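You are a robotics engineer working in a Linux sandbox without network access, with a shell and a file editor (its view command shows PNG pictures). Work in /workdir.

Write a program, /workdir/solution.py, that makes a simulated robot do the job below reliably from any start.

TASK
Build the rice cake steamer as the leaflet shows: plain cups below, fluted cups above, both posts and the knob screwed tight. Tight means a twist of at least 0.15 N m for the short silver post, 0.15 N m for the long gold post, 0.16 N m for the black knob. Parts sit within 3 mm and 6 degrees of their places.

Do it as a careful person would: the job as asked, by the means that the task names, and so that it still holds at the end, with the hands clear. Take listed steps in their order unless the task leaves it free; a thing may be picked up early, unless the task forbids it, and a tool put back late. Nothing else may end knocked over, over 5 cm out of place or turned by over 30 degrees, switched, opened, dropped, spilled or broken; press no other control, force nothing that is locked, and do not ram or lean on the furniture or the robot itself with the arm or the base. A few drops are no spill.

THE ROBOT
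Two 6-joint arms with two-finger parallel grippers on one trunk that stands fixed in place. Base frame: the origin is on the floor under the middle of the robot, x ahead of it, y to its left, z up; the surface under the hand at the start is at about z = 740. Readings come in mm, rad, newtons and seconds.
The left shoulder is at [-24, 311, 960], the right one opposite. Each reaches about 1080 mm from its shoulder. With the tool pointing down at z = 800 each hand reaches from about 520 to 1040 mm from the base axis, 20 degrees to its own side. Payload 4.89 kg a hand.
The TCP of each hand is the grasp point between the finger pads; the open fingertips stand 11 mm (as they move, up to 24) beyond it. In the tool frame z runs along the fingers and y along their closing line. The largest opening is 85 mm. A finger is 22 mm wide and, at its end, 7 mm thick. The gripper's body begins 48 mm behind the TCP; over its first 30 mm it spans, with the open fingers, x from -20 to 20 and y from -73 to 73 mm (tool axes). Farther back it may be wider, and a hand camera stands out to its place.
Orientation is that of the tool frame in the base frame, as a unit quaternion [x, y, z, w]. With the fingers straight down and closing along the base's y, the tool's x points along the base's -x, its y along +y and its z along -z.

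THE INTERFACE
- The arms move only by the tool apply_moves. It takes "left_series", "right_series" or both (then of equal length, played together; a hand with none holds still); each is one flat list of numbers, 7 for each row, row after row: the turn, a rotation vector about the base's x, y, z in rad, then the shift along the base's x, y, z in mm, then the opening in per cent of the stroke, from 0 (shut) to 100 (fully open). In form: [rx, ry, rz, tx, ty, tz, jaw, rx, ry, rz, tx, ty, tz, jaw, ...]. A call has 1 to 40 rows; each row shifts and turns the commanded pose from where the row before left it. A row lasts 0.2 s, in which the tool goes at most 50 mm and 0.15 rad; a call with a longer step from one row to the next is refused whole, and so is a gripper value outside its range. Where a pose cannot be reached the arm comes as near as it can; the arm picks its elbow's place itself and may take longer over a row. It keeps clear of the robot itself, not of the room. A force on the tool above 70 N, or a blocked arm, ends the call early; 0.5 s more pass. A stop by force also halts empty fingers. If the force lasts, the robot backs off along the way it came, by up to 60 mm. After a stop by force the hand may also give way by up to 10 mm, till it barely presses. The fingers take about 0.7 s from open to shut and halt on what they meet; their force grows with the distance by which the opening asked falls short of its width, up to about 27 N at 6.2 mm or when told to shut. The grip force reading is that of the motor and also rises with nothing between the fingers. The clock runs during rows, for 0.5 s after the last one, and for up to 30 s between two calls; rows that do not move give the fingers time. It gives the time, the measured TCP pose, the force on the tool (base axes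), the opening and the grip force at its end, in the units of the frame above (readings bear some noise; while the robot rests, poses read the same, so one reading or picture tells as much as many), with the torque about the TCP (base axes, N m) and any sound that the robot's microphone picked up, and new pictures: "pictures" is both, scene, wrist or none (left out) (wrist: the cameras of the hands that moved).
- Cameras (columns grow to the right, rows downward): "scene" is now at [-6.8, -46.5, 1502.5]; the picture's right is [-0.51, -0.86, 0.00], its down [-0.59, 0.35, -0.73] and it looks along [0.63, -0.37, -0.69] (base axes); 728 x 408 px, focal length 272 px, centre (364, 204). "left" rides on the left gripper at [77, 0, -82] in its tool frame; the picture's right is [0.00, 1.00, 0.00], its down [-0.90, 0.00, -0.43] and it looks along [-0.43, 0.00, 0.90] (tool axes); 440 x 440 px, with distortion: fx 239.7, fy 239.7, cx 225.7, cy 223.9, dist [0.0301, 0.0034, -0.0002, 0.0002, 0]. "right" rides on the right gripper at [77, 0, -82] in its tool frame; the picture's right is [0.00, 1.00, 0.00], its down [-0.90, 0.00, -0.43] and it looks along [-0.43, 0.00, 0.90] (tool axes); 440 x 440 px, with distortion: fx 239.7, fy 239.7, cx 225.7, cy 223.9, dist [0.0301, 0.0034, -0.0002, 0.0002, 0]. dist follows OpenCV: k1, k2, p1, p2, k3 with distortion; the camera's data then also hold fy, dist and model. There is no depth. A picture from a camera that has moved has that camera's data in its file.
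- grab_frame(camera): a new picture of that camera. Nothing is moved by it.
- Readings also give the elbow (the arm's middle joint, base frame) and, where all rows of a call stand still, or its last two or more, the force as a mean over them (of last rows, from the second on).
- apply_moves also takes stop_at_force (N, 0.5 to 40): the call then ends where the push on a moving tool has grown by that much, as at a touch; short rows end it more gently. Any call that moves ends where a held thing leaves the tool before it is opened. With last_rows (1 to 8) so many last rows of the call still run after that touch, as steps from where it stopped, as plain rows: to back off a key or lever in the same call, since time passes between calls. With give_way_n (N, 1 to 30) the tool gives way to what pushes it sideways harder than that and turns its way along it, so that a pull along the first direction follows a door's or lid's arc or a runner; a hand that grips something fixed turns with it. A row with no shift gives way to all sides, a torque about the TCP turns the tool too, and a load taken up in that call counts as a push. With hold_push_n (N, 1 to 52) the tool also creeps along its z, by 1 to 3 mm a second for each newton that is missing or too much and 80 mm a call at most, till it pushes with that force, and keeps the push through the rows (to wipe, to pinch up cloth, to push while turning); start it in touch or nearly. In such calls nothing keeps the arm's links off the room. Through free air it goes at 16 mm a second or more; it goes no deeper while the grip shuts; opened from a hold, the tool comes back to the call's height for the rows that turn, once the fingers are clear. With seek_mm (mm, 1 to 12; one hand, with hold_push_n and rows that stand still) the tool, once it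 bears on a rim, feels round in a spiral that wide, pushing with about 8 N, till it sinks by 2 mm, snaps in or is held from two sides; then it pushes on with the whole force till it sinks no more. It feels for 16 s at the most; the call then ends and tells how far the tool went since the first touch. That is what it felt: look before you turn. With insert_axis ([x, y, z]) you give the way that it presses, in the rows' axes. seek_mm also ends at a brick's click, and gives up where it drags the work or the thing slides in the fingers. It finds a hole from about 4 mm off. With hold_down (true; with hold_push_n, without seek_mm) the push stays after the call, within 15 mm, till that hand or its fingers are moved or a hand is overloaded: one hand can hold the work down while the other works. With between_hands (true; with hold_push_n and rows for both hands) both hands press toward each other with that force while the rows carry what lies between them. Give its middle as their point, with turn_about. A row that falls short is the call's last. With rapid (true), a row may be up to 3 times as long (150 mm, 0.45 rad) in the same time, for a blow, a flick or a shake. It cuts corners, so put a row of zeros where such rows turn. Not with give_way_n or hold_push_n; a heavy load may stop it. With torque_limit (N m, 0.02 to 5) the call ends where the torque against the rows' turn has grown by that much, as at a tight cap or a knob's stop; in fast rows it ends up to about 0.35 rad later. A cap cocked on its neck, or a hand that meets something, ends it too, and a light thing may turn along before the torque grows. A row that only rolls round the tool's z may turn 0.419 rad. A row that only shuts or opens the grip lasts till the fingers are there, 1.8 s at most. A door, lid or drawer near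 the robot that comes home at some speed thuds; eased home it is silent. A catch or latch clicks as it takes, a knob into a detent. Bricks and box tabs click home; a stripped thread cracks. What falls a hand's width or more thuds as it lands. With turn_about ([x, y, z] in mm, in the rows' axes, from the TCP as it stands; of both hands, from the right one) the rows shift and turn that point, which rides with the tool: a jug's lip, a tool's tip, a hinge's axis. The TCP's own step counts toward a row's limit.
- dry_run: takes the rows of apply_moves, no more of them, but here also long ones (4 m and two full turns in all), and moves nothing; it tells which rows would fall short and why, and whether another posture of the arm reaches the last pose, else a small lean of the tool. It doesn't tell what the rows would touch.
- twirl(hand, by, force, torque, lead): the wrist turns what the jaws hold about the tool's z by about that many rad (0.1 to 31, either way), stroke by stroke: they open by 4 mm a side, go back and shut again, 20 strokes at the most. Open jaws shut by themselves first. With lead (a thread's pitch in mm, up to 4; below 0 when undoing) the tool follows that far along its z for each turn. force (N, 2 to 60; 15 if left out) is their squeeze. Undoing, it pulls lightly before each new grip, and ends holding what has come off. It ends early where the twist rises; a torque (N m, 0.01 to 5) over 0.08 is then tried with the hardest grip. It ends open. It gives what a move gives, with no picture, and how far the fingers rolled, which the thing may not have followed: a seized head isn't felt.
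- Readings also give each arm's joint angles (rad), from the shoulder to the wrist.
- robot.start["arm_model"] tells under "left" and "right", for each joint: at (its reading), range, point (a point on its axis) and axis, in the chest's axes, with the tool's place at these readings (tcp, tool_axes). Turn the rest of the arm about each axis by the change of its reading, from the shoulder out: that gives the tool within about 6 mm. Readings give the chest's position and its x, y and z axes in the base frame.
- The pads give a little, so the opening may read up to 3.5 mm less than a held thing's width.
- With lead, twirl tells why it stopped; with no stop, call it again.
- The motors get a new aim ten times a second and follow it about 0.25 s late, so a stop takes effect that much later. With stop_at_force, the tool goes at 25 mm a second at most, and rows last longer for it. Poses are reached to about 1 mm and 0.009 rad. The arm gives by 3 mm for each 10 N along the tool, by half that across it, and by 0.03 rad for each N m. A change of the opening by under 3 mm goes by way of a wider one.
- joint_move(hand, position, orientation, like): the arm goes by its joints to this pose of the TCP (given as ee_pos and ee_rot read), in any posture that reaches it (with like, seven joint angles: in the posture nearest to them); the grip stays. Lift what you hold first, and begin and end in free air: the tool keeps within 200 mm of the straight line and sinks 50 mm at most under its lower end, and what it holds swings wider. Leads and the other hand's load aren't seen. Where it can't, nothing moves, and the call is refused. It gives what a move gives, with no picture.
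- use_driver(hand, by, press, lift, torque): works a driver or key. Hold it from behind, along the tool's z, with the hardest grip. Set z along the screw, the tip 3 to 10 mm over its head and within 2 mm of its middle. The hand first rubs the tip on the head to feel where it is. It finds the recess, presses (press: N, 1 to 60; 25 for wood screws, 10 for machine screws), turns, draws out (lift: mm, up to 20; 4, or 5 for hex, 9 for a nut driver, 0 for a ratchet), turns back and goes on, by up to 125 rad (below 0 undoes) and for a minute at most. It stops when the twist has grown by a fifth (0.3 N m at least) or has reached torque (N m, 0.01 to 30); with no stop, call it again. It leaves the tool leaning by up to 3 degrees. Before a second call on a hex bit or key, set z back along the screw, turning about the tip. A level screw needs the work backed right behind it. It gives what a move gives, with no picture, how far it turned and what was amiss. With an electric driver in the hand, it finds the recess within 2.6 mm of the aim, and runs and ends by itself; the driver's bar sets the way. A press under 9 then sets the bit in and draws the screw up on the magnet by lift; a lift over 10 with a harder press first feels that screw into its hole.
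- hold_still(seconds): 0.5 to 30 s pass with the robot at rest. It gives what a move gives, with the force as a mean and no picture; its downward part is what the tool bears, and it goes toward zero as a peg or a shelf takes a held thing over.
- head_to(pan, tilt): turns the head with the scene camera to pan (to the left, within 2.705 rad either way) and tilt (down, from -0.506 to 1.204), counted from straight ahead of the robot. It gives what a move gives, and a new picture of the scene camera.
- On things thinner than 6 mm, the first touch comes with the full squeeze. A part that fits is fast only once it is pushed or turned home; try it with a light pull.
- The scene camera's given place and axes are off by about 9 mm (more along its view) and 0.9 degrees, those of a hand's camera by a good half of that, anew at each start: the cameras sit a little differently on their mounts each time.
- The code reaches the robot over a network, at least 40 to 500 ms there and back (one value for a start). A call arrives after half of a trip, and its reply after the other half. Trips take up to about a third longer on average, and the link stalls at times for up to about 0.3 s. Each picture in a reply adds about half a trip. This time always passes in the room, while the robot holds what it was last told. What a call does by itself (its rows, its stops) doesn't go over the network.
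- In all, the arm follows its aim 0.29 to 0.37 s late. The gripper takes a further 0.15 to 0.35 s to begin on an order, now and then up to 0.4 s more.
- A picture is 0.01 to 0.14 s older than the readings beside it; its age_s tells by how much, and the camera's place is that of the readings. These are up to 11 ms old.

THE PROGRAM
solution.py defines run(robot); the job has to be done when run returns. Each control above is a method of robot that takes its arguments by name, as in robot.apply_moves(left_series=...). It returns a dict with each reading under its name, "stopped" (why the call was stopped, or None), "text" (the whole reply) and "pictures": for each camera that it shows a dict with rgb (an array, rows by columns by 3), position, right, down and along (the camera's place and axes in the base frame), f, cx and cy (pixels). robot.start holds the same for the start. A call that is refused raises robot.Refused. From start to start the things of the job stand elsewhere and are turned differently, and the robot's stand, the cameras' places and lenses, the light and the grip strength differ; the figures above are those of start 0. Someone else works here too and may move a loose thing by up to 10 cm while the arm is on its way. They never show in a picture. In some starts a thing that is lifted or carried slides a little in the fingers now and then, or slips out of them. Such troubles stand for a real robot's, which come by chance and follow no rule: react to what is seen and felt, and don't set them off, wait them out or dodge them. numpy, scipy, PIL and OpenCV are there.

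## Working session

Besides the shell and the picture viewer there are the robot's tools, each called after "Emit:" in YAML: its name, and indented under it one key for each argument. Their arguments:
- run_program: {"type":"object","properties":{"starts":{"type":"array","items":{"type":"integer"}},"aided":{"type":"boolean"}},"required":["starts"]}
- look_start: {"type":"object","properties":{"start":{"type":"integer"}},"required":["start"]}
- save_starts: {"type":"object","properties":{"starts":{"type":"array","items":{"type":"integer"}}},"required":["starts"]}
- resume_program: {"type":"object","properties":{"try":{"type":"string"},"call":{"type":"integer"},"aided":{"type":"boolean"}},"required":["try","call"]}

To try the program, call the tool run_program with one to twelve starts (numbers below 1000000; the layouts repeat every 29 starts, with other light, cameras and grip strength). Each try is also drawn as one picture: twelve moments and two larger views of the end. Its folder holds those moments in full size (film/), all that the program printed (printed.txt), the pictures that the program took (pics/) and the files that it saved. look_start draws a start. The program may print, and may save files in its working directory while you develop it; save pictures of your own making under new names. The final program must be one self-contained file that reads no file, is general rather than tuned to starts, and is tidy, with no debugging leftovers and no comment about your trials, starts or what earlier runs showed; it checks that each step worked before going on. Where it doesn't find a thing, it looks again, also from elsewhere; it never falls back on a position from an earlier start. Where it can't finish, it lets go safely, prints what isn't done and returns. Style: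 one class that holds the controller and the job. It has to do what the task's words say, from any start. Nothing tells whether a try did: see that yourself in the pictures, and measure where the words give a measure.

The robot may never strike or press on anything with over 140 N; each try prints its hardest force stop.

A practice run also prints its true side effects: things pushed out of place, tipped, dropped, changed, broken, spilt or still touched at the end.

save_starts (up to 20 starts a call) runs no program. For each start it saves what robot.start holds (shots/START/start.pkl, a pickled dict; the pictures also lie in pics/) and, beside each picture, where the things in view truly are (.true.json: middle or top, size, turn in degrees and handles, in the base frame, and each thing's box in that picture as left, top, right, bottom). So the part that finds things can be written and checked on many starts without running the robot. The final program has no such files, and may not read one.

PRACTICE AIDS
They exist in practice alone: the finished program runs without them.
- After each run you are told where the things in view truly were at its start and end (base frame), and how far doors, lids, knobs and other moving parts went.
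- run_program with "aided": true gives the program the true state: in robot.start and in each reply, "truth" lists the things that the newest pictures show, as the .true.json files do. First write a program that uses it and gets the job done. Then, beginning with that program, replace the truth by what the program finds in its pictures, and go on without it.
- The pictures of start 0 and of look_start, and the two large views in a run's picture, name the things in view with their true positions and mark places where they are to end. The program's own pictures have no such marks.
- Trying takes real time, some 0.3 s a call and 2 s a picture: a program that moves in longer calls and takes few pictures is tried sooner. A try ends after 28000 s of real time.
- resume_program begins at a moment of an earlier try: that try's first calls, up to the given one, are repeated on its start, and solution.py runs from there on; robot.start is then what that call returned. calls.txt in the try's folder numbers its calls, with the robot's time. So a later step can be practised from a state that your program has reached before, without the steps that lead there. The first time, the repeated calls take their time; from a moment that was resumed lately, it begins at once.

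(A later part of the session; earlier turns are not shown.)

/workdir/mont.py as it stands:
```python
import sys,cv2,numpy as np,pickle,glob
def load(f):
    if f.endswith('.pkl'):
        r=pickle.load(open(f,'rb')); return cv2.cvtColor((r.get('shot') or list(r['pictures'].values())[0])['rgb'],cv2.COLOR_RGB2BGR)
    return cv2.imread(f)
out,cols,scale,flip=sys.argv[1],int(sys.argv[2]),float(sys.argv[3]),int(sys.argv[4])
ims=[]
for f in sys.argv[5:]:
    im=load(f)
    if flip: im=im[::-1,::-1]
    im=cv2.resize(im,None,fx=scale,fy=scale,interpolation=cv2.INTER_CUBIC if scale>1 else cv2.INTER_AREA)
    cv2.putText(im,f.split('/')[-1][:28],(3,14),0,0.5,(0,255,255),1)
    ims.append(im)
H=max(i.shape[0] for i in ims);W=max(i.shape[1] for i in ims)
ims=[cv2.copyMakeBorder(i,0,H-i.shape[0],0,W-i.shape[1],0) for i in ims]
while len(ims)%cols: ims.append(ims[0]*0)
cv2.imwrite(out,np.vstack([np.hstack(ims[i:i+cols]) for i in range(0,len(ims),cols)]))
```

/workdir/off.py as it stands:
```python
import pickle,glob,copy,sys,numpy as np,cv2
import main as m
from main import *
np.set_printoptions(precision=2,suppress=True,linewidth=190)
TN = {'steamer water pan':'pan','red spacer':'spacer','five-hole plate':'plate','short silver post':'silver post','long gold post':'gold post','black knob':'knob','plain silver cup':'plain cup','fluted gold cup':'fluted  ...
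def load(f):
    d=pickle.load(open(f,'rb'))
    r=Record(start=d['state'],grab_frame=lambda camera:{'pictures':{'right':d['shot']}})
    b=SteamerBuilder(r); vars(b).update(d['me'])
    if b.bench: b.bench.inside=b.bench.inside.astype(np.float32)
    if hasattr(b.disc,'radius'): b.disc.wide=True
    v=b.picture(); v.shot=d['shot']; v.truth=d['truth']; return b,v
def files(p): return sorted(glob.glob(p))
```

Emit:
run_program:
  starts: [14,15,16,17,18,21,22,23,24,25]
  aided: true

```text
start 14: the program ran to its end; ended at 897 s after 414 calls; force stops 0; side effects: none; picture: runs/023_start14/film.png
truly, at the start (base frame, mm): steamer water pan middle [780.0, -468.0, 770.0], turned -136.0 degrees; red spacer middle [800.0, -316.0, 752.0], turned -103.0 degrees; five-hole plate middle [953.0, -320.0, 748.0], turned -136.0 degrees; plain silver cup middle [571.0, -356.0, 753.0], turned -44.0 degrees; plain silver cup middle [523.0, -410.0, 753.0], turned 121.0 degrees; plain silver cup middle [449.0, -480.0, 753.0], turned 155.0 degrees; plain silver cup middle [320.0, -626.0, 753.0], turned 123.0 degrees; plain silver cup middle [376.0, -536.0, 753.0], turned -172.0 degrees; five-hole plate middle [862.0, -104.0, 748.0], turned -17.0 degrees; fluted gold cup middle [660.0, -276.0, 753.0], turned -25.0 degrees; fluted gold cup middle [575.0, -481.0, 753.0], turned -147.0 degrees; fluted gold cup middle [524.0, -780.0, 753.0], turned 77.0 degrees; fluted gold cup middle [487.0, -554.0, 753.0], turned 167.0 degrees; fluted gold cup middle [411.0, -694.0, 753.0], turned -150.0 degrees; cone drip cover middle [626.0, -633.0, 759.0], turned 135.0 degrees; short silver post middle [748.0, -201.0, 771.0], turned -25.0 degrees
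truly, at the end (base frame, mm): steamer water pan middle [777.0, -471.0, 770.0], turned -137.0 degrees; five-hole plate middle [777.0, -471.0, 830.0], turned -166.0 degrees; plain silver cup middle [793.0, -520.0, 775.0], turned -86.0 degrees; plain silver cup middle [735.0, -500.0, 773.0], turned 155.0 degrees; plain silver cup middle [736.0, -439.0, 774.0], turned 146.0 degrees; plain silver cup middle [795.0, -422.0, 775.0], turned 108.0 degrees; five-hole plate middle [778.0, -471.0, 780.0], turned -19.0 degrees; fluted gold cup middle [790.0, -522.0, 824.0], turned -70.0 degrees; fluted gold cup middle [738.0, -438.0, 824.0], turned -156.0 degrees; fluted gold cup middle [733.0, -499.0, 825.0], turned 166.0 degrees; cone drip cover middle [777.0, -471.0, 879.0], turned 125.0 degrees; short silver post middle [777.0, -471.0, 819.0], turned -41.0 degrees; long gold post middle [777.0, -471.0, 874.0], turned 66.0 degrees; black knob middle [777.0, -471.0, 910.0], turned 139.0 degrees; leaflet middle [928.0, -623.0, 873.0], turned -135.0 degrees
Setback: the fluted cup has shifted in the fingers.
The steamer is built.

start 15: the program ran to its end; ended at 896 s after 426 calls; force stops 0; side effects: none; picture: runs/023_start15/film.png
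truly, at the start (base frame, mm): steamer water pan middle [771.0, -478.0, 770.0], turned -136.0 degrees; red spacer middle [743.0, -307.0, 752.0], turned 8.0 degrees; five-hole plate middle [933.0, -346.0, 748.0], turned -135.0 degrees; plain silver cup middle [526.0, -539.0, 753.0], turned -9.0 degrees; plain silver cup middle [520.0, -419.0, 753.0], turned 143.0 degrees; plain silver cup middle [438.0, -578.0, 753.0], turned -139.0 degrees; plain silver cup middle [530.0, -820.0, 753.0], turned -69.0 degrees; plain silver cup middle [346.0, -566.0, 753.0], turned -65.0 degrees; five-hole plate middle [884.0, -156.0, 748.0], turned -110.0 degrees; fluted gold cup middle [636.0, -430.0, 753.0], turned 130.0 degrees; fluted gold cup middle [577.0, -465.0, 753.0], turned 139.0 degrees; fluted gold cup middle [457.0, -494.0, 753.0], turned 89.0 degrees; fluted gold cup middle [293.0, -625.0, 753.0], turned -64.0 degrees; fluted gold cup middle [470.0, -725.0, 753.0], turned 120.0 degrees; cone drip cover middle [626.0, -644.0, 759.0], turned 137.0 degrees; short silver post middle [686.0, -241.0, 771.0], turned 162.0 degrees
truly, at the end (base frame, mm): steamer water pan middle [771.0, -479.0, 770.0], turned -141.0 degrees; red spacer middle [770.0, -479.0, 760.0], turned 2.0 degrees; five-hole plate middle [771.0, -480.0, 830.0], turned -176.0 degrees; plain silver cup middle [722.0, -498.0, 774.0], turned 47.0 degrees; plain silver cup middle [739.0, -439.0, 774.0], turned 126.0 degrees; five-hole plate middle [771.0, -480.0, 780.0], turned -105.0 degrees; fluted gold cup middle [723.0, -499.0, 823.0], turned 172.0 degrees; fluted gold cup middle [738.0, -440.0, 823.0], turned 100.0 degrees; cone drip cover middle [771.0, -480.0, 879.0], turned 129.0 degrees;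 short silver post middle [771.0, -479.0, 819.0], turned 139.0 degrees; long gold post middle [771.0, -479.0, 874.0], turned -55.0 degrees; black knob middle [771.0, -479.0, 910.0], turned -136.0 degrees; leaflet middle [911.0, -640.0, 873.0], turned -134.0 degrees
truly, parts that move: mailer left inner wall turns from 90 (shut) to 0 (open) degrees: -0 at the start, -0 to -0 on the way, -0 at the end; mailer left wall top turns from 90 (shut) to 0 (open) degrees: -0 at the start, -0 to -0 on the way, -0 at the end; mailer left lid wing turns from 90 (shut) to 0 (open) degrees: 0 at the start, 0 to 0 on the way, 0 at the end
The steamer is built.

start 16: the program ran to its end; ended at 792 s after 402 calls; force stops 0; side effects: none; picture: runs/023_start16/film.png
truly, at the start (base frame, mm): steamer water pan middle [782.0, -470.0, 770.0], turned -133.0 degrees; red spacer middle [669.0, -377.0, 752.0], turned 18.0 degrees; five-hole plate middle [932.0, -340.0, 748.0], turned -129.0 degrees; plain silver cup middle [795.0, -289.0, 753.0], turned -94.0 degrees; plain silver cup middle [716.0, -320.0, 753.0], turned -53.0 degrees; plain silver cup middle [509.0, -435.0, 753.0], turned -172.0 degrees; plain silver cup middle [488.0, -556.0, 753.0], turned -39.0 degrees; plain silver cup middle [338.0, -596.0, 753.0], turned 171.0 degrees; five-hole plate middle [868.0, -145.0, 748.0], turned -136.0 degrees; fluted gold cup middle [620.0, -401.0, 753.0], turned 135.0 degrees; fluted gold cup middle [582.0, -474.0, 753.0], turned 151.0 degrees; fluted gold cup middle [406.0, -529.0, 753.0], turned 164.0 degrees; fluted gold cup middle [475.0, -709.0, 753.0], turned 119.0 degrees; fluted gold cup middle [422.0, -641.0, 753.0], turned -171.0 degrees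; cone drip cover middle [622.0, -616.0, 759.0], turned 133.0 degrees; short silver post middle [746.0, -208.0, 771.0], turned -63.0 degrees
truly, at the end (base frame, mm): steamer water pan middle [783.0, -471.0, 770.0], turned -135.0 degrees; red spacer middle [782.0, -471.0, 760.0], turned -19.0 degrees; five-hole plate middle [783.0, -471.0, 830.0], turned -148.0 degrees; plain silver cup middle [811.0, -515.0, 773.0], turned -117.0 degrees; plain silver cup middle [750.0, -512.0, 775.0], turned 36.0 degrees; plain silver cup middle [786.0, -419.0, 775.0], turned 125.0 degrees; plain silver cup middle [734.0, -452.0, 775.0], turned -27.0 degrees; five-hole plate middle [783.0, -471.0, 780.0], turned -147.0 degrees; fluted gold cup middle [749.0, -511.0, 825.0], turned -110.0 degrees; fluted gold cup middle [735.0, -452.0, 825.0], turned 166.0 degrees; fluted gold cup middle [787.0, -419.0, 823.0], turned 56.0 degrees; cone drip cover middle [783.0, -471.0, 879.0], turned 125.0 degrees; short silver post middle [783.0, -471.0, 819.0], turned -120.0 degrees; long gold post middle [783.0, -471.0, 874.0], turned 109.0 degrees; black knob middle [783.0, -471.0, 910.0], turned 128.0 degrees; leaflet middle [987.0, -567.0, 873.0], turned -134.0 degrees
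Setback: the fluted cup has shifted in the fingers.
The steamer is built.

start 17: the program ran to its end; ended at 821 s after 376 calls; force stops 0; side effects: none; picture: runs/023_start17/film.png
truly, at the start (base frame, mm): steamer water pan middle [788.0, -464.0, 770.0], turned -139.0 degrees; red spacer middle [702.0, -216.0, 752.0], turned -51.0 degrees; five-hole plate middle [933.0, -346.0, 748.0], turned -135.0 degrees; plain silver cup middle [526.0, -427.0, 753.0], turned 139.0 degrees; plain silver cup middle [637.0, -314.0, 753.0], turned 97.0 degrees; plain silver cup middle [427.0, -514.0, 753.0], turned 152.0 degrees; plain silver cup middle [410.0, -617.0, 753.0], turned -104.0 degrees; plain silver cup middle [326.0, -588.0, 753.0], turned -144.0 degrees; five-hole plate middle [876.0, -117.0, 748.0], turned 89.0 degrees; fluted gold cup middle [617.0, -409.0, 753.0], turned 132.0 degrees; fluted gold cup middle [568.0, -361.0, 753.0], turned 164.0 degrees; fluted gold cup middle [500.0, -557.0, 753.0], turned 139.0 degrees; fluted gold cup middle [344.0, -681.0, 753.0], turned -53.0 degrees; fluted gold cup middle [493.0, -701.0, 753.0], turned 118.0 degrees; cone drip cover middle [628.0, -625.0, 759.0], turned 127.0 degrees; short silver post middle [686.0, -261.0, 771.0], turned 52.0 degrees
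truly, at the end (base frame, mm): steamer water pan middle [788.0, -463.0, 770.0], turned -141.0 degrees; red spacer middle [789.0, -463.0, 760.0], turned -13.0 degrees; five-hole plate middle [787.0, -463.0, 830.0], turned -140.0 degrees; plain silver cup middle [763.0, -509.0, 775.0], turned 51.0 degrees; plain silver cup middle [823.0, -502.0, 774.0], turned 79.0 degrees; plain silver cup middle [782.0, -412.0, 773.0], turned 97.0 degrees; plain silver cup middle [737.0, -453.0, 775.0], turned -85.0 degrees; five-hole plate middle [788.0, -463.0, 780.0], turned 79.0 degrees; fluted gold cup middle [737.0, -451.0, 825.0], turned -179.0 degrees; fluted gold cup middle [784.0, -412.0, 825.0], turned 84.0 degrees; cone drip cover middle [788.0, -464.0, 879.0], turned 118.0 degrees; short silver post middle [788.0, -463.0, 819.0], turned 32.0 degrees; long gold post middle [788.0, -463.0, 874.0], turned -77.0 degrees; black knob middle [788.0, -463.0, 910.0], turned -64.0 degrees; leaflet middle [928.0, -623.0, 873.0], turned -135.0 degrees
The steamer is built.

start 18: the program ran to its end; ended at 846 s after 394 calls; force stops 0; side effects: none; picture: runs/023_start18/film.png
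truly, at the start (base frame, mm): steamer water pan middle [767.0, -463.0, 770.0], turned -135.0 degrees; red spacer middle [632.0, -310.0, 752.0], turned 106.0 degrees; five-hole plate middle [933.0, -346.0, 748.0], turned -135.0 degrees; plain silver cup middle [570.0, -363.0, 753.0], turned -149.0 degrees; plain silver cup middle [585.0, -477.0, 753.0], turned -55.0 degrees; plain silver cup middle [451.0, -443.0, 753.0], turned -12.0 degrees; plain silver cup middle [414.0, -547.0, 753.0], turned 136.0 degrees; plain silver cup middle [339.0, -609.0, 753.0], turned -89.0 degrees; five-hole plate middle [860.0, -108.0, 748.0], turned 173.0 degrees; fluted gold cup middle [632.0, -420.0, 753.0], turned 135.0 degrees; fluted gold cup middle [511.0, -567.0, 753.0], turned -176.0 degrees; fluted gold cup middle [551.0, -799.0, 753.0], turned -42.0 degrees; fluted gold cup middle [440.0, -656.0, 753.0], turned -38.0 degrees; fluted gold cup middle [512.0, -721.0, 753.0], turned 83.0 degrees; cone drip cover middle [627.0, -636.0, 759.0], turned 136.0 degrees; short silver post middle [717.0, -242.0, 771.0], turned 85.0 degrees
truly, at the end (base frame, mm): steamer water pan middle [768.0, -467.0, 770.0], turned -137.0 degrees; red spacer middle [769.0, -467.0, 760.0], turned 104.0 degrees; five-hole plate middle [768.0, -468.0, 830.0], turned -119.0 degrees; plain silver cup middle [717.0, -473.0, 773.0], turned -143.0 degrees; plain silver cup middle [746.0, -420.0, 775.0], turned -45.0 degrees; five-hole plate middle [768.0, -467.0, 780.0], turned 169.0 degrees; fluted gold cup middle [758.0, -519.0, 825.0], turned 65.0 degrees; fluted gold cup middle [746.0, -421.0, 824.0], turned 149.0 degrees; fluted gold cup middle [716.0, -474.0, 825.0], turned 109.0 degrees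; cone drip cover middle [769.0, -468.0, 879.0], turned 125.0 degrees; short silver post middle [768.0, -467.0, 819.0], turned 67.0 degrees; black knob middle [768.0, -467.0, 910.0], turned -117.0 degrees; leaflet middle [937.0, -617.0, 873.0], turned -134.0 degrees
truly, parts that move: mailer left inner wall turns from 90 (shut) to 0 (open) degrees: -0 at the start, -0 to -0 on the way, -0 at the end
The steamer is built.

start 21: the program ran to its end; ended at 714 s after 317 calls; force stops 0; side effects: none; picture: runs/023_start21/film.png
truly, at the start (base frame, mm): steamer water pan middle [776.0, -461.0, 770.0], turned -132.0 degrees; red spacer middle [528.0, -431.0, 752.0], turned -53.0 degrees; five-hole plate middle [946.0, -330.0, 748.0], turned -136.0 degrees; plain silver cup middle [606.0, -343.0, 753.0], turned 25.0 degrees; plain silver cup middle [636.0, -265.0, 753.0], turned 20.0 degrees; plain silver cup middle [472.0, -456.0, 753.0], turned 152.0 degrees; plain silver cup middle [466.0, -578.0, 753.0], turned 147.0 degrees; plain silver cup middle [338.0, -606.0, 753.0], turned 83.0 degrees; five-hole plate middle [873.0, -105.0, 748.0], turned -33.0 degrees; fluted gold cup middle [818.0, -287.0, 753.0], turned 122.0 degrees; fluted gold cup middle [587.0, -469.0, 753.0], turned -61.0 degrees; fluted gold cup middle [421.0, -738.0, 753.0], turned -170.0 degrees; fluted gold cup middle [542.0, -523.0, 753.0], turned -137.0 degrees; fluted gold cup middle [511.0, -772.0, 753.0], turned 142.0 degrees; cone drip cover middle [621.0, -637.0, 759.0], turned 135.0 degrees; short silver post middle [793.0, -224.0, 771.0], turned 42.0 degrees
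truly, at the end (base frame, mm): steamer water pan middle [777.0, -462.0, 770.0], turned -133.0 degrees; five-hole plate middle [946.0, -330.0, 748.0], turned -136.0 degrees; plain silver cup middle [745.0, -421.0, 774.0], turned 4.0 degrees; plain silver cup middle [728.0, -479.0, 775.0], turned 66.0 degrees; plain silver cup middle [807.0, -419.0, 774.0], turned -122.0 degrees; plain silver cup middle [280.0, -669.0, 758.0], turned -131.0 degrees; plain silver cup middle [827.0, -476.0, 775.0], turned 97.0 degrees; five-hole plate middle [777.0, -462.0, 780.0], turned -34.0 degrees; fluted gold cup middle [818.0, -287.0, 753.0], turned 122.0 degrees; fluted gold cup middle [587.0, -469.0, 753.0], turned -61.0 degrees; fluted gold cup middle [421.0, -738.0, 753.0], turned -170.0 degrees; fluted gold cup middle [542.0, -523.0, 753.0], turned -137.0 degrees; fluted gold cup middle [511.0, -772.0, 753.0], turned 142.0 degrees; cone drip cover middle [621.0, -637.0, 759.0], turned 135.0 degrees; short silver post middle [777.0, -462.0, 819.0], turned 32.0 degrees; long gold post middle [693.0, -315.0, 776.0], turned -124.0 degrees
truly, parts that move: mailer left inner wall turns from 90 (shut) to 0 (open) degrees: -0 at the start, -0 to -0 on the way, -0 at the end
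Setback: the plain cup slipped out of the fingers.
Setback: a move fell short.
Setback: a move fell short.
Setback: a move fell short.
Setback: a move fell short.
Setback: a move fell short.
Setback: a move fell short.
Given up: the setbacks do not end. Not done: plain cup, plate, gold post, fluted cup, cover, knob.

start 22: the program ran to its end; ended at 912 s after 412 calls; force stops 0; side effects: none; picture: runs/023_start22/film.png
truly, at the start (base frame, mm): steamer water pan middle [765.0, -487.0, 770.0], turned -133.0 degrees; red spacer middle [722.0, -225.0, 752.0], turned 155.0 degrees; five-hole plate middle [933.0, -346.0, 748.0], turned -135.0 degrees; plain silver cup middle [624.0, -345.0, 753.0], turned -137.0 degrees; plain silver cup middle [496.0, -442.0, 753.0], turned -102.0 degrees; plain silver cup middle [313.0, -624.0, 753.0], turned 164.0 degrees; plain silver cup middle [427.0, -504.0, 753.0], turned 84.0 degrees; plain silver cup middle [380.0, -710.0, 753.0], turned 125.0 degrees; five-hole plate middle [865.0, -142.0, 748.0], turned -51.0 degrees; fluted gold cup middle [555.0, -368.0, 753.0], turned -45.0 degrees; fluted gold cup middle [583.0, -465.0, 753.0], turned 148.0 degrees; fluted gold cup middle [509.0, -542.0, 753.0], turned 164.0 degrees; fluted gold cup middle [362.0, -561.0, 753.0], turned -2.0 degrees; fluted gold cup middle [453.0, -590.0, 753.0], turned -32.0 degrees; cone drip cover middle [620.0, -626.0, 759.0], turned 130.0 degrees; short silver post middle [745.0, -329.0, 771.0], turned -1.0 degrees
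truly, at the end (base frame, mm): steamer water pan middle [769.0, -485.0, 770.0], turned -139.0 degrees; red spacer middle [769.0, -484.0, 760.0], turned 150.0 degrees; five-hole plate middle [770.0, -484.0, 830.0], turned -136.0 degrees; plain silver cup middle [747.0, -532.0, 773.0], turned -177.0 degrees; plain silver cup middle [718.0, -478.0, 775.0], turned -76.0 degrees; plain silver cup middle [760.0, -434.0, 775.0], turned 90.0 degrees; five-hole plate middle [769.0, -485.0, 780.0], turned -62.0 degrees; fluted gold cup middle [718.0, -475.0, 825.0], turned -23.0 degrees; fluted gold cup middle [762.0, -433.0, 825.0], turned -37.0 degrees; cone drip cover middle [769.0, -485.0, 879.0], turned 117.0 degrees; short silver post middle [769.0, -485.0, 819.0], turned -46.0 degrees; long gold post middle [769.0, -485.0, 874.0], turned -165.0 degrees; black knob middle [769.0, -485.0, 910.0], turned 15.0 degrees; leaflet middle [928.0, -623.0, 873.0], turned -135.0 degrees
Setback: the plain cup has shifted in the fingers.
Setback: the fluted cup has shifted in the fingers.
The steamer is built.

start 23: the program ran to its end; ended at 749 s after 377 calls; force stops 0; side effects: none; picture: runs/023_start23/film.png
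truly, at the start (base frame, mm): steamer water pan middle [732.0, -499.0, 770.0], turned -135.0 degrees; red spacer middle [708.0, -260.0, 752.0], turned 158.0 degrees; five-hole plate middle [911.0, -364.0, 748.0], turned -131.0 degrees; plain silver cup middle [559.0, -377.0, 753.0], turned 125.0 degrees; plain silver cup middle [517.0, -444.0, 753.0], turned -133.0 degrees; plain silver cup middle [467.0, -803.0, 753.0], turned -13.0 degrees; plain silver cup middle [285.0, -663.0, 753.0], turned 169.0 degrees; plain silver cup middle [342.0, -611.0, 753.0], turned 51.0 degrees; five-hole plate middle [794.0, -171.0, 748.0], turned 137.0 degrees; fluted gold cup middle [597.0, -455.0, 753.0], turned 135.0 degrees; fluted gold cup middle [630.0, -302.0, 753.0], turned 24.0 degrees; fluted gold cup middle [374.0, -522.0, 753.0], turned 32.0 degrees; fluted gold cup middle [504.0, -544.0, 753.0], turned 15.0 degrees; fluted gold cup middle [420.0, -707.0, 753.0], turned 60.0 degrees; cone drip cover middle [597.0, -662.0, 759.0], turned 139.0 degrees; short silver post middle [641.0, -397.0, 771.0], turned -44.0 degrees
truly, at the end (base frame, mm): steamer water pan middle [733.0, -497.0, 770.0], turned -138.0 degrees; red spacer middle [733.0, -497.0, 760.0], turned 177.0 degrees; five-hole plate middle [733.0, -497.0, 830.0], turned -154.0 degrees; plain silver cup middle [693.0, -531.0, 775.0], turned -161.0 degrees; plain silver cup middle [688.0, -470.0, 775.0], turned -128.0 degrees; plain silver cup middle [744.0, -446.0, 773.0], turned -14.0 degrees; five-hole plate middle [733.0, -497.0, 780.0], turned 131.0 degrees; fluted gold cup middle [755.0, -544.0, 823.0], turned -4.0 degrees; fluted gold cup middle [742.0, -446.0, 825.0], turned -52.0 degrees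; fluted gold cup middle [687.0, -472.0, 823.0], turned 63.0 degrees; cone drip cover middle [733.0, -497.0, 879.0], turned 135.0 degrees; short silver post middle [733.0, -497.0, 819.0], turned -22.0 degrees; long gold post middle [733.0, -497.0, 874.0], turned -47.0 degrees; black knob middle [733.0, -497.0, 910.0], turned 88.0 degrees; leaflet middle [892.0, -659.0, 873.0], turned -135.0 degrees
The steamer is built.

start 24: the program ran to its end; ended at 858 s after 385 calls; force stops 0; side effects: none; picture: runs/023_start24/film.png
truly, at the start (base frame, mm): steamer water pan middle [783.0, -464.0, 770.0], turned -141.0 degrees; red spacer middle [722.0, -248.0, 752.0], turned -54.0 degrees; five-hole plate middle [933.0, -346.0, 748.0], turned -135.0 degrees; plain silver cup middle [459.0, -585.0, 753.0], turned 47.0 degrees; plain silver cup middle [526.0, -410.0, 753.0], turned 130.0 degrees; plain silver cup middle [479.0, -464.0, 753.0], turned 169.0 degrees; plain silver cup middle [469.0, -724.0, 753.0], turned 79.0 degrees; plain silver cup middle [410.0, -521.0, 753.0], turned 153.0 degrees; five-hole plate middle [884.0, -156.0, 748.0], turned -110.0 degrees; fluted gold cup middle [594.0, -336.0, 753.0], turned -28.0 degrees; fluted gold cup middle [519.0, -543.0, 753.0], turned 51.0 degrees; fluted gold cup middle [670.0, -274.0, 753.0], turned 122.0 degrees; fluted gold cup middle [334.0, -599.0, 753.0], turned 109.0 degrees; fluted gold cup middle [373.0, -683.0, 753.0], turned -176.0 degrees; cone drip cover middle [623.0, -628.0, 759.0], turned 134.0 degrees; short silver post middle [699.0, -352.0, 771.0], turned 109.0 degrees
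truly, at the end (base frame, mm): steamer water pan middle [783.0, -459.0, 770.0], turned -145.0 degrees; red spacer middle [783.0, -459.0, 760.0], turned -81.0 degrees; five-hole plate middle [783.0, -459.0, 830.0], turned -117.0 degrees; plain silver cup middle [757.0, -413.0, 774.0], turned -5.0 degrees; plain silver cup middle [732.0, -469.0, 775.0], turned 171.0 degrees; five-hole plate middle [783.0, -458.0, 780.0], turned -114.0 degrees; fluted gold cup middle [775.0, -510.0, 823.0], turned -99.0 degrees; fluted gold cup middle [731.0, -467.0, 825.0], turned 90.0 degrees; fluted gold cup middle [829.0, -482.0, 823.0], turned 123.0 degrees; fluted gold cup middle [760.0, -412.0, 824.0], turned 149.0 degrees; cone drip cover middle [783.0, -458.0, 879.0], turned 118.0 degrees; short silver post middle [783.0, -459.0, 819.0], turned 147.0 degrees; long gold post middle [783.0, -459.0, 874.0], turned -53.0 degrees; black knob middle [783.0, -459.0, 910.0], turned 164.0 degrees; leaflet middle [928.0, -623.0, 873.0], turned -135.0 degrees
The steamer is built.

start 25: the program ran to its end; ended at 768 s after 395 calls; force stops 0; side effects: none; picture: runs/023_start25/film.png
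truly, at the start (base frame, mm): steamer water pan middle [766.0, -476.0, 770.0], turned -137.0 degrees; red spacer middle [699.0, -355.0, 752.0], turned 139.0 degrees; five-hole plate middle [942.0, -336.0, 748.0], turned -137.0 degrees; plain silver cup middle [574.0, -354.0, 753.0], turned 81.0 degrees; plain silver cup middle [512.0, -409.0, 753.0], turned 34.0 degrees; plain silver cup middle [472.0, -472.0, 753.0], turned 161.0 degrees; plain silver cup middle [409.0, -516.0, 753.0], turned 169.0 degrees; plain silver cup middle [292.0, -602.0, 753.0], turned 145.0 degrees; five-hole plate middle [890.0, -122.0, 748.0], turned -46.0 degrees; fluted gold cup middle [618.0, -411.0, 753.0], turned 140.0 degrees; fluted gold cup middle [569.0, -462.0, 753.0], turned 139.0 degrees; fluted gold cup middle [532.0, -523.0, 753.0], turned 157.0 degrees; fluted gold cup middle [459.0, -582.0, 753.0], turned 176.0 degrees; fluted gold cup middle [366.0, -671.0, 753.0], turned -115.0 degrees; cone drip cover middle [615.0, -641.0, 759.0], turned 57.0 degrees; short silver post middle [729.0, -299.0, 771.0], turned -30.0 degrees
truly, at the end (base frame, mm): steamer water pan middle [767.0, -480.0, 770.0], turned -143.0 degrees; red spacer middle [766.0, -481.0, 760.0], turned 171.0 degrees; five-hole plate middle [767.0, -481.0, 830.0], turned -135.0 degrees; plain silver cup middle [744.0, -527.0, 774.0], turned -1.0 degrees; plain silver cup middle [715.0, -474.0, 773.0], turned 54.0 degrees; plain silver cup middle [757.0, -429.0, 774.0], turned 155.0 degrees; five-hole plate middle [766.0, -480.0, 780.0], turned -61.0 degrees; fluted gold cup middle [715.0, -472.0, 825.0], turned -142.0 degrees; fluted gold cup middle [759.0, -429.0, 823.0], turned 129.0 degrees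; cone drip cover middle [766.0, -481.0, 879.0], turned 46.0 degrees; short silver post middle [767.0, -480.0, 819.0], turned -52.0 degrees; long gold post middle [767.0, -480.0, 874.0], turned -99.0 degrees; black knob middle [767.0, -480.0, 910.0], turned 91.0 degrees; leaflet middle [928.0, -623.0, 873.0], turned -135.0 degrees
The steamer is built.
```

```bash
cd /workdir && python verify.py runs/023_* 2>&1 | cut -c1-260; awk '/left the tool/{f=1} f' runs/023_start21/log.txt | cut -c1-250 | head -70; grep -B4 'left the tool' runs/023_start21/log.txt | cut -c1-200
```

```text
023_start14 10 cups off<= 0.9 dz -2.0 0.0 tilt<= 1.0 pan(770,0)spac(760,0)plat(780,0)silv(819,0)plat(830,0)gold(874,0)cove(879,0)
023_start15 10 cups off<= 1.3 dz -2.0 0.0 tilt<= 4.0 pan(770,0)spac(760,0)plat(780,0)silv(819,0)plat(830,0)gold(874,0)cove(879,0)knob(910,0)
023_start16 10 cups off<= 0.7 dz -2.0 0.0 tilt<= 1.0 pan(770,0)spac(760,0)plat(780,0)silv(819,0)plat(830,0)cove(879,0)
023_start17 10 cups off<= 1.1 dz -2.0 0.0 tilt<= 2.0 pan(770,0)spac(760,0)plat(780,0)silv(819,0)plat(830,0)cove(879,0)
023_start18 10 cups off<= 0.9 dz -2.0 0.0 tilt<= 1.0 pan(770,0)spac(760,0)plat(780,0)silv(819,0)plat(830,0)gold(874,0)cove(879,0)knob(910,0)
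023_start21 4 cups off<= 0.9 dz -1.0 0.0 tilt<= 2.0 pan(770,0)spac(760,0)plat(780,0)silv(819,0)
023_start22 10 cups off<= 0.9 dz -2.0 0.0 tilt<= 1.0 pan(770,0)spac(760,0)plat(780,0)silv(819,0)plat(830,0)gold(874,0)cove(879,0)knob(910,0)
023_start23 10 cups off<= 0.8 dz -2.0 0.0 tilt<= 1.0 pan(770,0)spac(760,0)plat(780,0)silv(819,0)plat(830,0)gold(874,0)cove(879,0)
023_start24 10 cups off<= 1.0 dz -2.0 0.0 tilt<= 3.0 pan(770,0)spac(760,0)plat(780,0)silv(819,0)plat(830,0)gold(874,0)cove(879,0)knob(910,0)
023_start25 10 cups off<= 1.3 dz -2.0 0.0 tilt<= 3.0 pan(770,0)spac(760,0)plat(780,0)silv(819,0)plat(830,0)gold(874,0)cove(879,0)knob(910,0)
  #139 t=296.1 move<travel rows=18  p=[589.2, -542.0, 920.1] F=[-2.5, 0.8, -0.2] Tz=0.02 w=0.0 g=13.4 q7=0.063 ['heard: thud', 'stopped in row 11 (right hand): the held thing left the tool; the commanded pose is now the measured one']
139 WITHDRAW
  #141 t=297.6 shift<withdraw rows=2  p=[586.6, -544.1, 918.1] F=[-0.7, 0.9, 0.4] Tz=-0.03 w=0.0 g=14.1 q7=0.058 
  #142 t=299.4 move<travel rows=5  p=[635.5, -555.8, 1008.5] F=[0.5, 0.0, 0.4] Tz=-0.01 w=85.2 g=0.1 q7=-0.227 
  #144 t=302.4 move<travel rows=8  p=[814.6, -484.2, 939.0] F=[-0.5, -0.6, 0.3] Tz=0.01 w=85.2 g=0.0 q7=0.271 
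145 fit find_stack 1.00 d 0.41 grow 0.20 err [0.3 0.3]
145 holes 0.22 0.16
145 fit inspect 0.53 d 1.13 grow 0.00
145 fit inspect 0.71 d 0.97 grow 0.00
145 fit inspect 0.57 d 1.44 grow 0.00
145 fit inspect 0.68 d 0.70 grow 0.00
145 fit inspect 1.00 d 0.17 grow 0.00
145 fit inspect 0.29 d 4.85 grow 0.00
145 fit inspect 1.00 d 0.20 grow 0.00
145 fit inspect 0.32 d 2.72 grow 0.00
145 fit inspect 1.00 d 0.06 grow 0.00
145 fit inspect 0.38 d 5.36 grow 0.00
  #146 t=306.8 move<travel rows=12  p=[606.6, -346.0, 858.4] F=[0.2, -0.4, 0.3] Tz=0.0 w=60.6 g=0.1 q7=0.429 
147 fit measure 1.00 d 0.94 grow 0.18
147 measure plain cup [ 605.2 -342. ] err [-0.2  0.3]
  #148 t=309.1 move<pick rows=4  p=[605.2, -343.5, 794.9] F=[-0.1, 0.2, 0.5] Tz=-0.02 w=60.6 g=0.1 q7=0.428 
  #149 t=311.1 shift<pick rows=6 {'stop_at_force': 5} p=[606.3, -342.7, 778.4] F=[-0.4, -0.1, 0.4] Tz=-0.04 w=60.6 g=0.0 q7=0.429 
150 fit measure 1.00 d 0.13 grow 0.09
150 measure plain cup [ 605.8 -342.7] err [-0.1  0.2]
  #151 t=313.7 grip<pick rows=1  p=[606.2, -342.8, 778.7] F=[0.3, -0.4, 0.5] Tz=0.0 w=44.7 g=23.0 q7=0.429 
  #152 t=315.1 shift<pick rows=3  p=[606.5, -343.2, 790.3] F=[-0.5, -0.7, -0.3] Tz=0.0 w=44.7 g=23.0 q7=0.428 
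  #153 t=318.7 move<travel rows=14  p=[814.8, -484.7, 938.8] F=[-0.1, 0.8, 0.0] Tz=-0.02 w=44.7 g=22.5 q7=0.278 
154 fit check_hold 0.96 d 0.97 grow 0.00 plain cup tilt 0.93 true 0.22
154 fit find_stack 1.00 d 0.37 grow 0.06 err [ 0.4 -0. ]
154 holes 0.02 0.14
  #155 t=322.3 move<hold_over rows=11  p=[746.6, -421.9, 817.1] F=[0.4, -0.4, -0.8] Tz=0.0 w=44.7 g=22.7 q7=0.703 
  #156 t=325.1 shift<lower rows=10 {'stop_at_force': 3} p=[746.0, -421.2, 800.6] F=[0.0, 0.6, 1.0] Tz=-0.03 w=44.7 g=23.0 q7=0.703 
156 lower plain cup -0.60
157 fit check_hold 0.72 d 2.64 grow 0.00 plain cup tilt 1.42 true 0.16
  #158 t=327.0 grip<let_go rows=1  p=[746.1, -421.3, 800.6] F=[-0.2, -0.1, -0.5] Tz=-0.01 w=53.0 g=0.1 q7=0.712 
  #159 t=328.4 shift<let_go rows=3  p=[746.9, -421.8, 826.2] F=[-0.3, -0.7, 0.6] Tz=-0.01 w=53.0 g=0.1 q7=0.712 
  #160 t=332.0 move<travel rows=13  p=[637.0, -266.6, 859.1] F=[0.0, -0.6, 0.3] Tz=-0.01 w=60.2 g=0.0 q7=0.567 
161 fit measure 1.00 d 1.01 grow 0.25
161 measure plain cup [ 635.2 -266. ] err [-0.1 -0.3]
  #162 t=334.2 move<pick rows=4  p=[634.9, -265.4, 796.7] F=[1.0, 0.2, -0.9] Tz=-0.03 w=60.2 g=0.0 q7=0.567 
  #163 t=336.2 shift<pick rows=6 {'stop_at_force': 5} p=[636.0, -265.3, 778.1] F=[-0.3, -0.4, -0.4] Tz=-0.05 w=60.2 g=0.0 q7=0.567 
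164 fit measure 1.00 d 0.23 grow 0.05
164 measure plain cup [ 635.9 -265.3] err [ 0.1 -0.5]
  #165 t=338.7 grip<pick rows=1  p=[635.9, -265.3, 778.2] F=[0.0, 0.4, -0.3] Tz=-0.02 w=43.7 g=22.6 q7=0.567 
  #166 t=340.2 shift<pick rows=3  p=[635.8, -265.3, 790.5] F=[-0.2, -0.3, -0.9] Tz=0.03 w=43.7 g=22.4 q7=0.567 
  #167 t=344.0 move<travel rows=15  p=[817.2, -483.9, 939.9] F=[0.3, 0.4, -0.7] Tz=-0.01 w=43.7 g=22.4 q7=0.279 
168 fit check_hold 0.93 d 1.03 grow 0.00 plain cup tilt 0.83 true 0.03
168 fit find_stack 1.00 d 0.38 grow 0.25 err [-0.3  0.1]
168 holes -0.13 0.27
  #169 t=348.8 move<hold_over rows=17  p=[728.2, -480.0, 816.9] F=[-0.5, -0.6, -0.4] Tz=0.02 w=43.4 g=21.1 q7=-0.639 
  #170 t=351.7 shift<lower rows=10 {'stop_at_force': 3} p=[728.1, -479.6, 800.9] F=[0.3, -1.5, 0.3] Tz=-0.02 w=43.4 g=22.0 q7=-0.639 ["stopped in row 10 (right hand): the force on the tool changed by as much as was asked; the commanded pose now lies 
170 lower plain cup 0.20
171 fit check_hold 0.91 d 2.06 grow 0.00 plain cup tilt 0.35 true 0.21
  #172 t=353.8 grip<let_go rows=1  p=[728.1, -479.6, 800.9] F=[-0.9, 0.6, -0.5] Tz=0.0 w=53.2 g=0.2 q7=-0.639 
  #173 t=355.2 shift<let_go rows=3  p=[728.5, -478.4, 825.6] F=[0.5, -0.4, 0.0] Tz=-0.01 w=53.2 g=0.0 q7=-0.637 
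  #174 t=361.2 move<travel rows=26  p=[290.1, -935.0, 1010.4] F=[0.0, -0.1, -0.2] Tz=0.05 w=85.2 g=0.1 q7=-0.227 
  #176 t=364.4 move<travel rows=9  p=[262.7, -896.7, 857.4] F=[-0.1, 0.1, 0.1] Tz=-0.02 w=60.6 g=0.1 q7=-0.895 
177 fit measure 0.00 d 3.00 grow 0.50
177 measure plain cup [ 262. -898.] NONE [280.0, -669.0, 758.0]
  #178 t=367.6 move<travel rows=9  p=[281.9, -945.7, 1012.5] F=[-0.4, 0.6, -0.5] Tz=0.0 w=85.1 g=0.0 q7=-0.23 
  #180 t=370.7 move<travel rows=8  p=[334.2, -766.0, 1011.9] F=[-0.1, 0.1, 0.6] Tz=0.01 w=85.1 g=0.1 q7=-0.29 
  #182 t=373.1 move<travel rows=5  p=[431.7, -732.3, 1049.7] F=[-0.6, -0.4, 0.1] Tz=0.0 w=85.1 g=0.1 q7=-0.253 
  #184 t=376.9 move<travel rows=13  p=[574.7, -420.3, 1048.2] F=[0.4, 0.1, -0.7] Tz=0.0 w=85.1 g=0.1 q7=-0.243 
  #186 t=381.4 move<travel rows=17  p=[687.4, -859.8, 1049.5] F=[0.1, 0.1, -0.3] Tz=-0.01 w=85.1 g=0.0 q7=-0.168 
  #188 t=385.1 move<travel rows=13  p=[821.6, -526.6, 1050.6] F=[0.2, -0.7, -0.2] Tz=-0.01 w=85.1 g=0.1 q7=-0.168 
  #190 t=389.0 move<travel rows=14  p=[779.5, -157.0, 1048.5] F=[0.6, 0.5, -0.6] Tz=-0.05 w=85.1 g=0.1 q7=-0.168 
  #192 t=391.5 move<travel rows=7  p=[917.4, -270.1, 1048.9] F=[-0.4, 0.2, -0.8] Tz=-0.02 w=85.1 g=0.0 q7=-0.161 
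193 chart [('cover', 620, -636, 0.98), ('plate', 946, -330, 0.97), ('fluted cup', 818, -288, 0.97), ('knob', 736, -262, 0.96), ('fluted cup', 588, -470, 0.95), ('fluted cup', 542, -524, 0.95), ('gold post', 694, -314, 0.94), ('fluted cup', 512, -772,
193 LYING {'score': np.float32(0.6595988), 'direction': np.float64(2.722713633111154), 'xy': array([ 270., -666.])}
  #194 t=408.8 move<travel rows=29  p=[310.2, -714.6, 869.2] F=[0.4, 0.0, 0.5] Tz=0.02 w=85.1 g=0.0 q7=-0.328 
136 fit measure 1.00 d 0.35 grow 0.13
136 measure plain cup [ 466.6 -578.3] err [ 0.2 -0.2]
  #137 t=291.8 grip<pick rows=1  p=[466.1, -578.2, 778.5] F=[0.1, 0.1, -0.6] Tz=0.02 w=44.8 g=22.2 q7=-0.148 
  #138 t=293.3 shift<pick rows=3  p=[466.3, -578.2, 790.3] F=[-0.3, -0.2, -0.1] Tz=0.02 w=44.8 g=22.6 q7=-0.148 
  #139 t=296.1 move<travel rows=18  p=[589.2, -542.0, 920.1] F=[-2.5, 0.8, -0.2] Tz=0.02 w=0.0 g=13.4 q7=0.063 ['heard: thud', 'stopped in row 11 (right hand): the held thing left the tool; the comman
```

```bash
cd /workdir && awk '/^193 LYING/{f=1} f' runs/023_start21/log.txt | grep -v 'fit inspect' | cut -c1-420 | head -40; grep -n -m3 -A3 '^19[5-7]' runs/023_start21/calls.txt | cut -c1-600
```

```text
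193 LYING {'score': np.float32(0.6595988), 'direction': np.float64(2.722713633111154), 'xy': array([ 270., -666.])}
  #194 t=408.8 move<travel rows=29  p=[310.2, -714.6, 869.2] F=[0.4, 0.0, 0.5] Tz=0.02 w=85.1 g=0.0 q7=-0.328 
195 LYING {'score': np.float32(0.7534347), 'direction': np.float64(2.565634000431664), 'xy': array([ 269.8, -664.1])}
  #196 t=414.3 move<travel rows=13  p=[278.7, -677.6, 861.3] F=[-0.2, 0.1, 1.2] Tz=0.0 w=60.5 g=0.1 q7=-0.792 ["right hand out of reach, approached as far as the arm can: row 7 (row 7: the arm would meet the robot's body; short by 8.0 mm and "]
196 WITHDRAW
  #198 t=415.8 shift<withdraw rows=2  p=[278.6, -677.7, 861.2] F=[0.4, -0.8, -0.4] Tz=-0.01 w=60.5 g=0.1 q7=-0.791 
  #199 t=418.2 move<travel rows=8  p=[310.8, -717.4, 1009.0] F=[0.3, -0.1, 0.8] Tz=0.01 w=85.1 g=0.1 q7=-0.335 
  #201 t=423.6 move<travel rows=20  p=[815.8, -484.2, 939.0] F=[-0.1, 0.4, -0.7] Tz=-0.03 w=85.1 g=0.1 q7=0.279 
202 fit find_stack 1.00 d 0.55 grow 0.22 err [0.2 0.2]
202 holes -0.17 0.44
  #203 t=429.4 move<travel rows=20  p=[313.7, -708.0, 1010.4] F=[-0.9, 0.4, -0.5] Tz=-0.02 w=85.1 g=0.0 q7=-0.335 
  #205 t=432.5 move<travel rows=7  p=[276.4, -669.2, 857.6] F=[-0.5, 0.0, -0.5] Tz=-0.01 w=60.6 g=0.1 q7=-0.738 
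206 fit measure 0.47 d 1.85 grow 0.39
206 measure plain cup [ 274.7 -667.6] err [-3.7  0.5]
  #207 t=434.8 move<pick rows=4  p=[276.2, -667.8, 794.2] F=[-0.1, -0.7, 1.1] Tz=0.0 w=60.6 g=0.0 q7=-0.737 
  #208 t=436.9 shift<pick rows=6 {'stop_at_force': 5} p=[276.3, -668.0, 779.0] F=[0.1, 0.7, -0.7] Tz=0.02 w=60.6 g=0.1 q7=-0.737 
209 fit measure 0.67 d 5.32 grow 0.15
209 measure plain cup [ 276.3 -668.5] err [-7.7  4. ]
  #210 t=438.2 grip<pick rows=1  p=[276.3, -668.0, 778.9] F=[-0.9, 0.1, -0.7] Tz=-0.04 w=60.6 g=0.1 q7=-0.737 
  #211 t=440.1 shift<pick rows=5  p=[275.1, -668.3, 818.1] F=[-0.2, 0.3, -0.6] Tz=0.0 w=60.6 g=0.1 q7=-0.742 
  #212 t=442.7 move<travel rows=9  p=[307.7, -705.4, 1010.7] F=[0.6, -0.2, 0.8] Tz=0.0 w=85.0 g=0.1 q7=-0.339 
  #214 t=445.3 move<travel rows=6  p=[431.9, -732.0, 1048.7] F=[-0.7, -0.3, 1.1] Tz=-0.01 w=85.0 g=0.0 q7=-0.264 
  #216 t=449.0 move<travel rows=13  p=[574.9, -419.0, 1048.6] F=[0.7, -0.5, -0.2] Tz=0.02 w=85.0 g=0.0 q7=-0.236 
  #218 t=453.5 move<travel rows=17  p=[686.6, -860.3, 1048.0] F=[0.4, 0.1, -0.4] Tz=-0.01 w=85.0 g=0.0 q7=-0.169 
  #220 t=457.2 move<travel rows=13  p=[823.3, -526.1, 1050.0] F=[0.7, -0.9, -0.6] Tz=0.0 w=85.0 g=0.0 q7=-0.166 
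  #222 t=461.1 move<travel rows=14  p=[778.9, -157.4, 1049.1] F=[0.4, 0.8, 0.9] Tz=0.01 w=85.0 g=0.0 q7=-0.166 
  #224 t=463.7 move<travel rows=7  p=[916.9, -271.2, 1048.6] F=[-0.2, -1.0, -0.7] Tz=0.01 w=85.0 g=0.0 q7=-0.166 
225 chart [('cover', 620, -636, 0.98), ('plate', 946, -330, 0.97), ('fluted cup', 818, -286, 0.97), ('knob', 738, -262, 0.96), ('fluted cup', 588, -470, 0.96), ('fluted cup', 542, -524, 0.95), ('gold post', 694, -314, 0.94), ('fluted cup', 512, -772, 0.86), ('fluted cup', 422, -738, 0.83), ('plain cup', 268, -888, 0.7)]
225 LYING {'score': np.float32(0.6651382), 'direction': np.float64(2.722713633111154), 'xy': array([ 270., -664.])}
  #226 t=480.2 move<travel rows=29  p=[312.6, -711.8, 867.9] F=[0.5, -0.8, 0.8] Tz=0.02 w=85.0 g=0.0 q7=-0.316 
227 LYING {'score': np.float32(0.7519573), 'direction': np.float64(2.638937829015426), 'xy': array([ 269.1, -664.9])}
  #228 t=485.8 move<travel rows=13  p=[278.9, -676.5, 860.3] F=[0.5, 0.1, -0.7] Tz=0.02 w=60.5 g=0.0 q7=-0.887 ["right hand out of reach, approached as far as the arm can: row 7 (row 7: the arm would meet the robot's body; short by 7.0 mm and "]
228 WITHDRAW
  #230 t=487.3 shift<withdraw rows=2  p=[278.8, -676.5, 860.2] F=[0.0, 0.4, 0.6] Tz=-0.01 w=60.5 g=0.1 q7=-0.885 
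  #231 t=489.7 move<travel rows=8  p=[312.0, -715.1, 1010.2] F=[0.2, 0.8, 0.9] Tz=0.02 w=85.3 g=0.1 q7=-0.33 
  #233 t=495.1 move<travel rows=20  p=[815.7, -484.9, 938.9] F=[0.8, -0.5, 1.2] Tz=-0.02 w=85.3 g=0.0 q7=0.271 
234 fit find_stack 1.00 d 0.36 grow 0.16 err [-0.1  0.5]
234 holes -0.11 0.55
  #235 t=500.4 move<travel rows=17  p=[430.5, -732.3, 1048.4] F=[0.8, 0.0, 0.1] Tz=-0.04 w=85.3 g=0.1 q7=-0.258 
  #237 t=504.1 move<travel rows=13  p=[574.8, -418.5, 1048.4] F=[-0.6, -0.6, 0.0] Tz=0.01 w=85.3 g=0.0 q7=-0.243 
195:195 408.9 s grab_frame
196:196 414.3 s apply_moves
197:197 414.4 s grab_frame
198-198 415.8 s apply_moves
199-199 418.2 s apply_moves
200-200 418.4 s grab_frame
```

```bash
cd /workdir && ls runs/023_start21/v01[4-9]*.pkl | tr '\n' ' ' | sed 's#runs/023_start21/##g'; python mont.py pics/m1.png 3 1.3 1 runs/023_start21/v0195_look_at.pkl runs/023_start21/v0181_look_at.pkl runs/022_start12/v0113_look_at.pkl runs/022_start8/v0051_look_at.pkl runs/022_start8/v0263_look_at.pkl runs/022_start8/v0127_pick.pkl
```

```text
v0140_withdraw.pkl v0143_look_at.pkl v0145_find_stack.pkl v0147_pick.pkl v0150_pick.pkl v0154_find_stack.pkl v0157_place_cup.pkl v0161_pick.pkl v0164_pick.pkl v0168_find_stack.pkl v0171_place_cup.pkl v0175_look_at.pkl v0177_pick.pkl v0179_look_at.pkl v0181_look_at.pkl v0183_look_at.pkl v0185_look_at.pkl v0187_look_at.pkl v0189_look_at.pkl v0191_look_at.pkl v0193_look_at.pkl v0195_look_at.pkl v0197_withdraw.pkl 
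```

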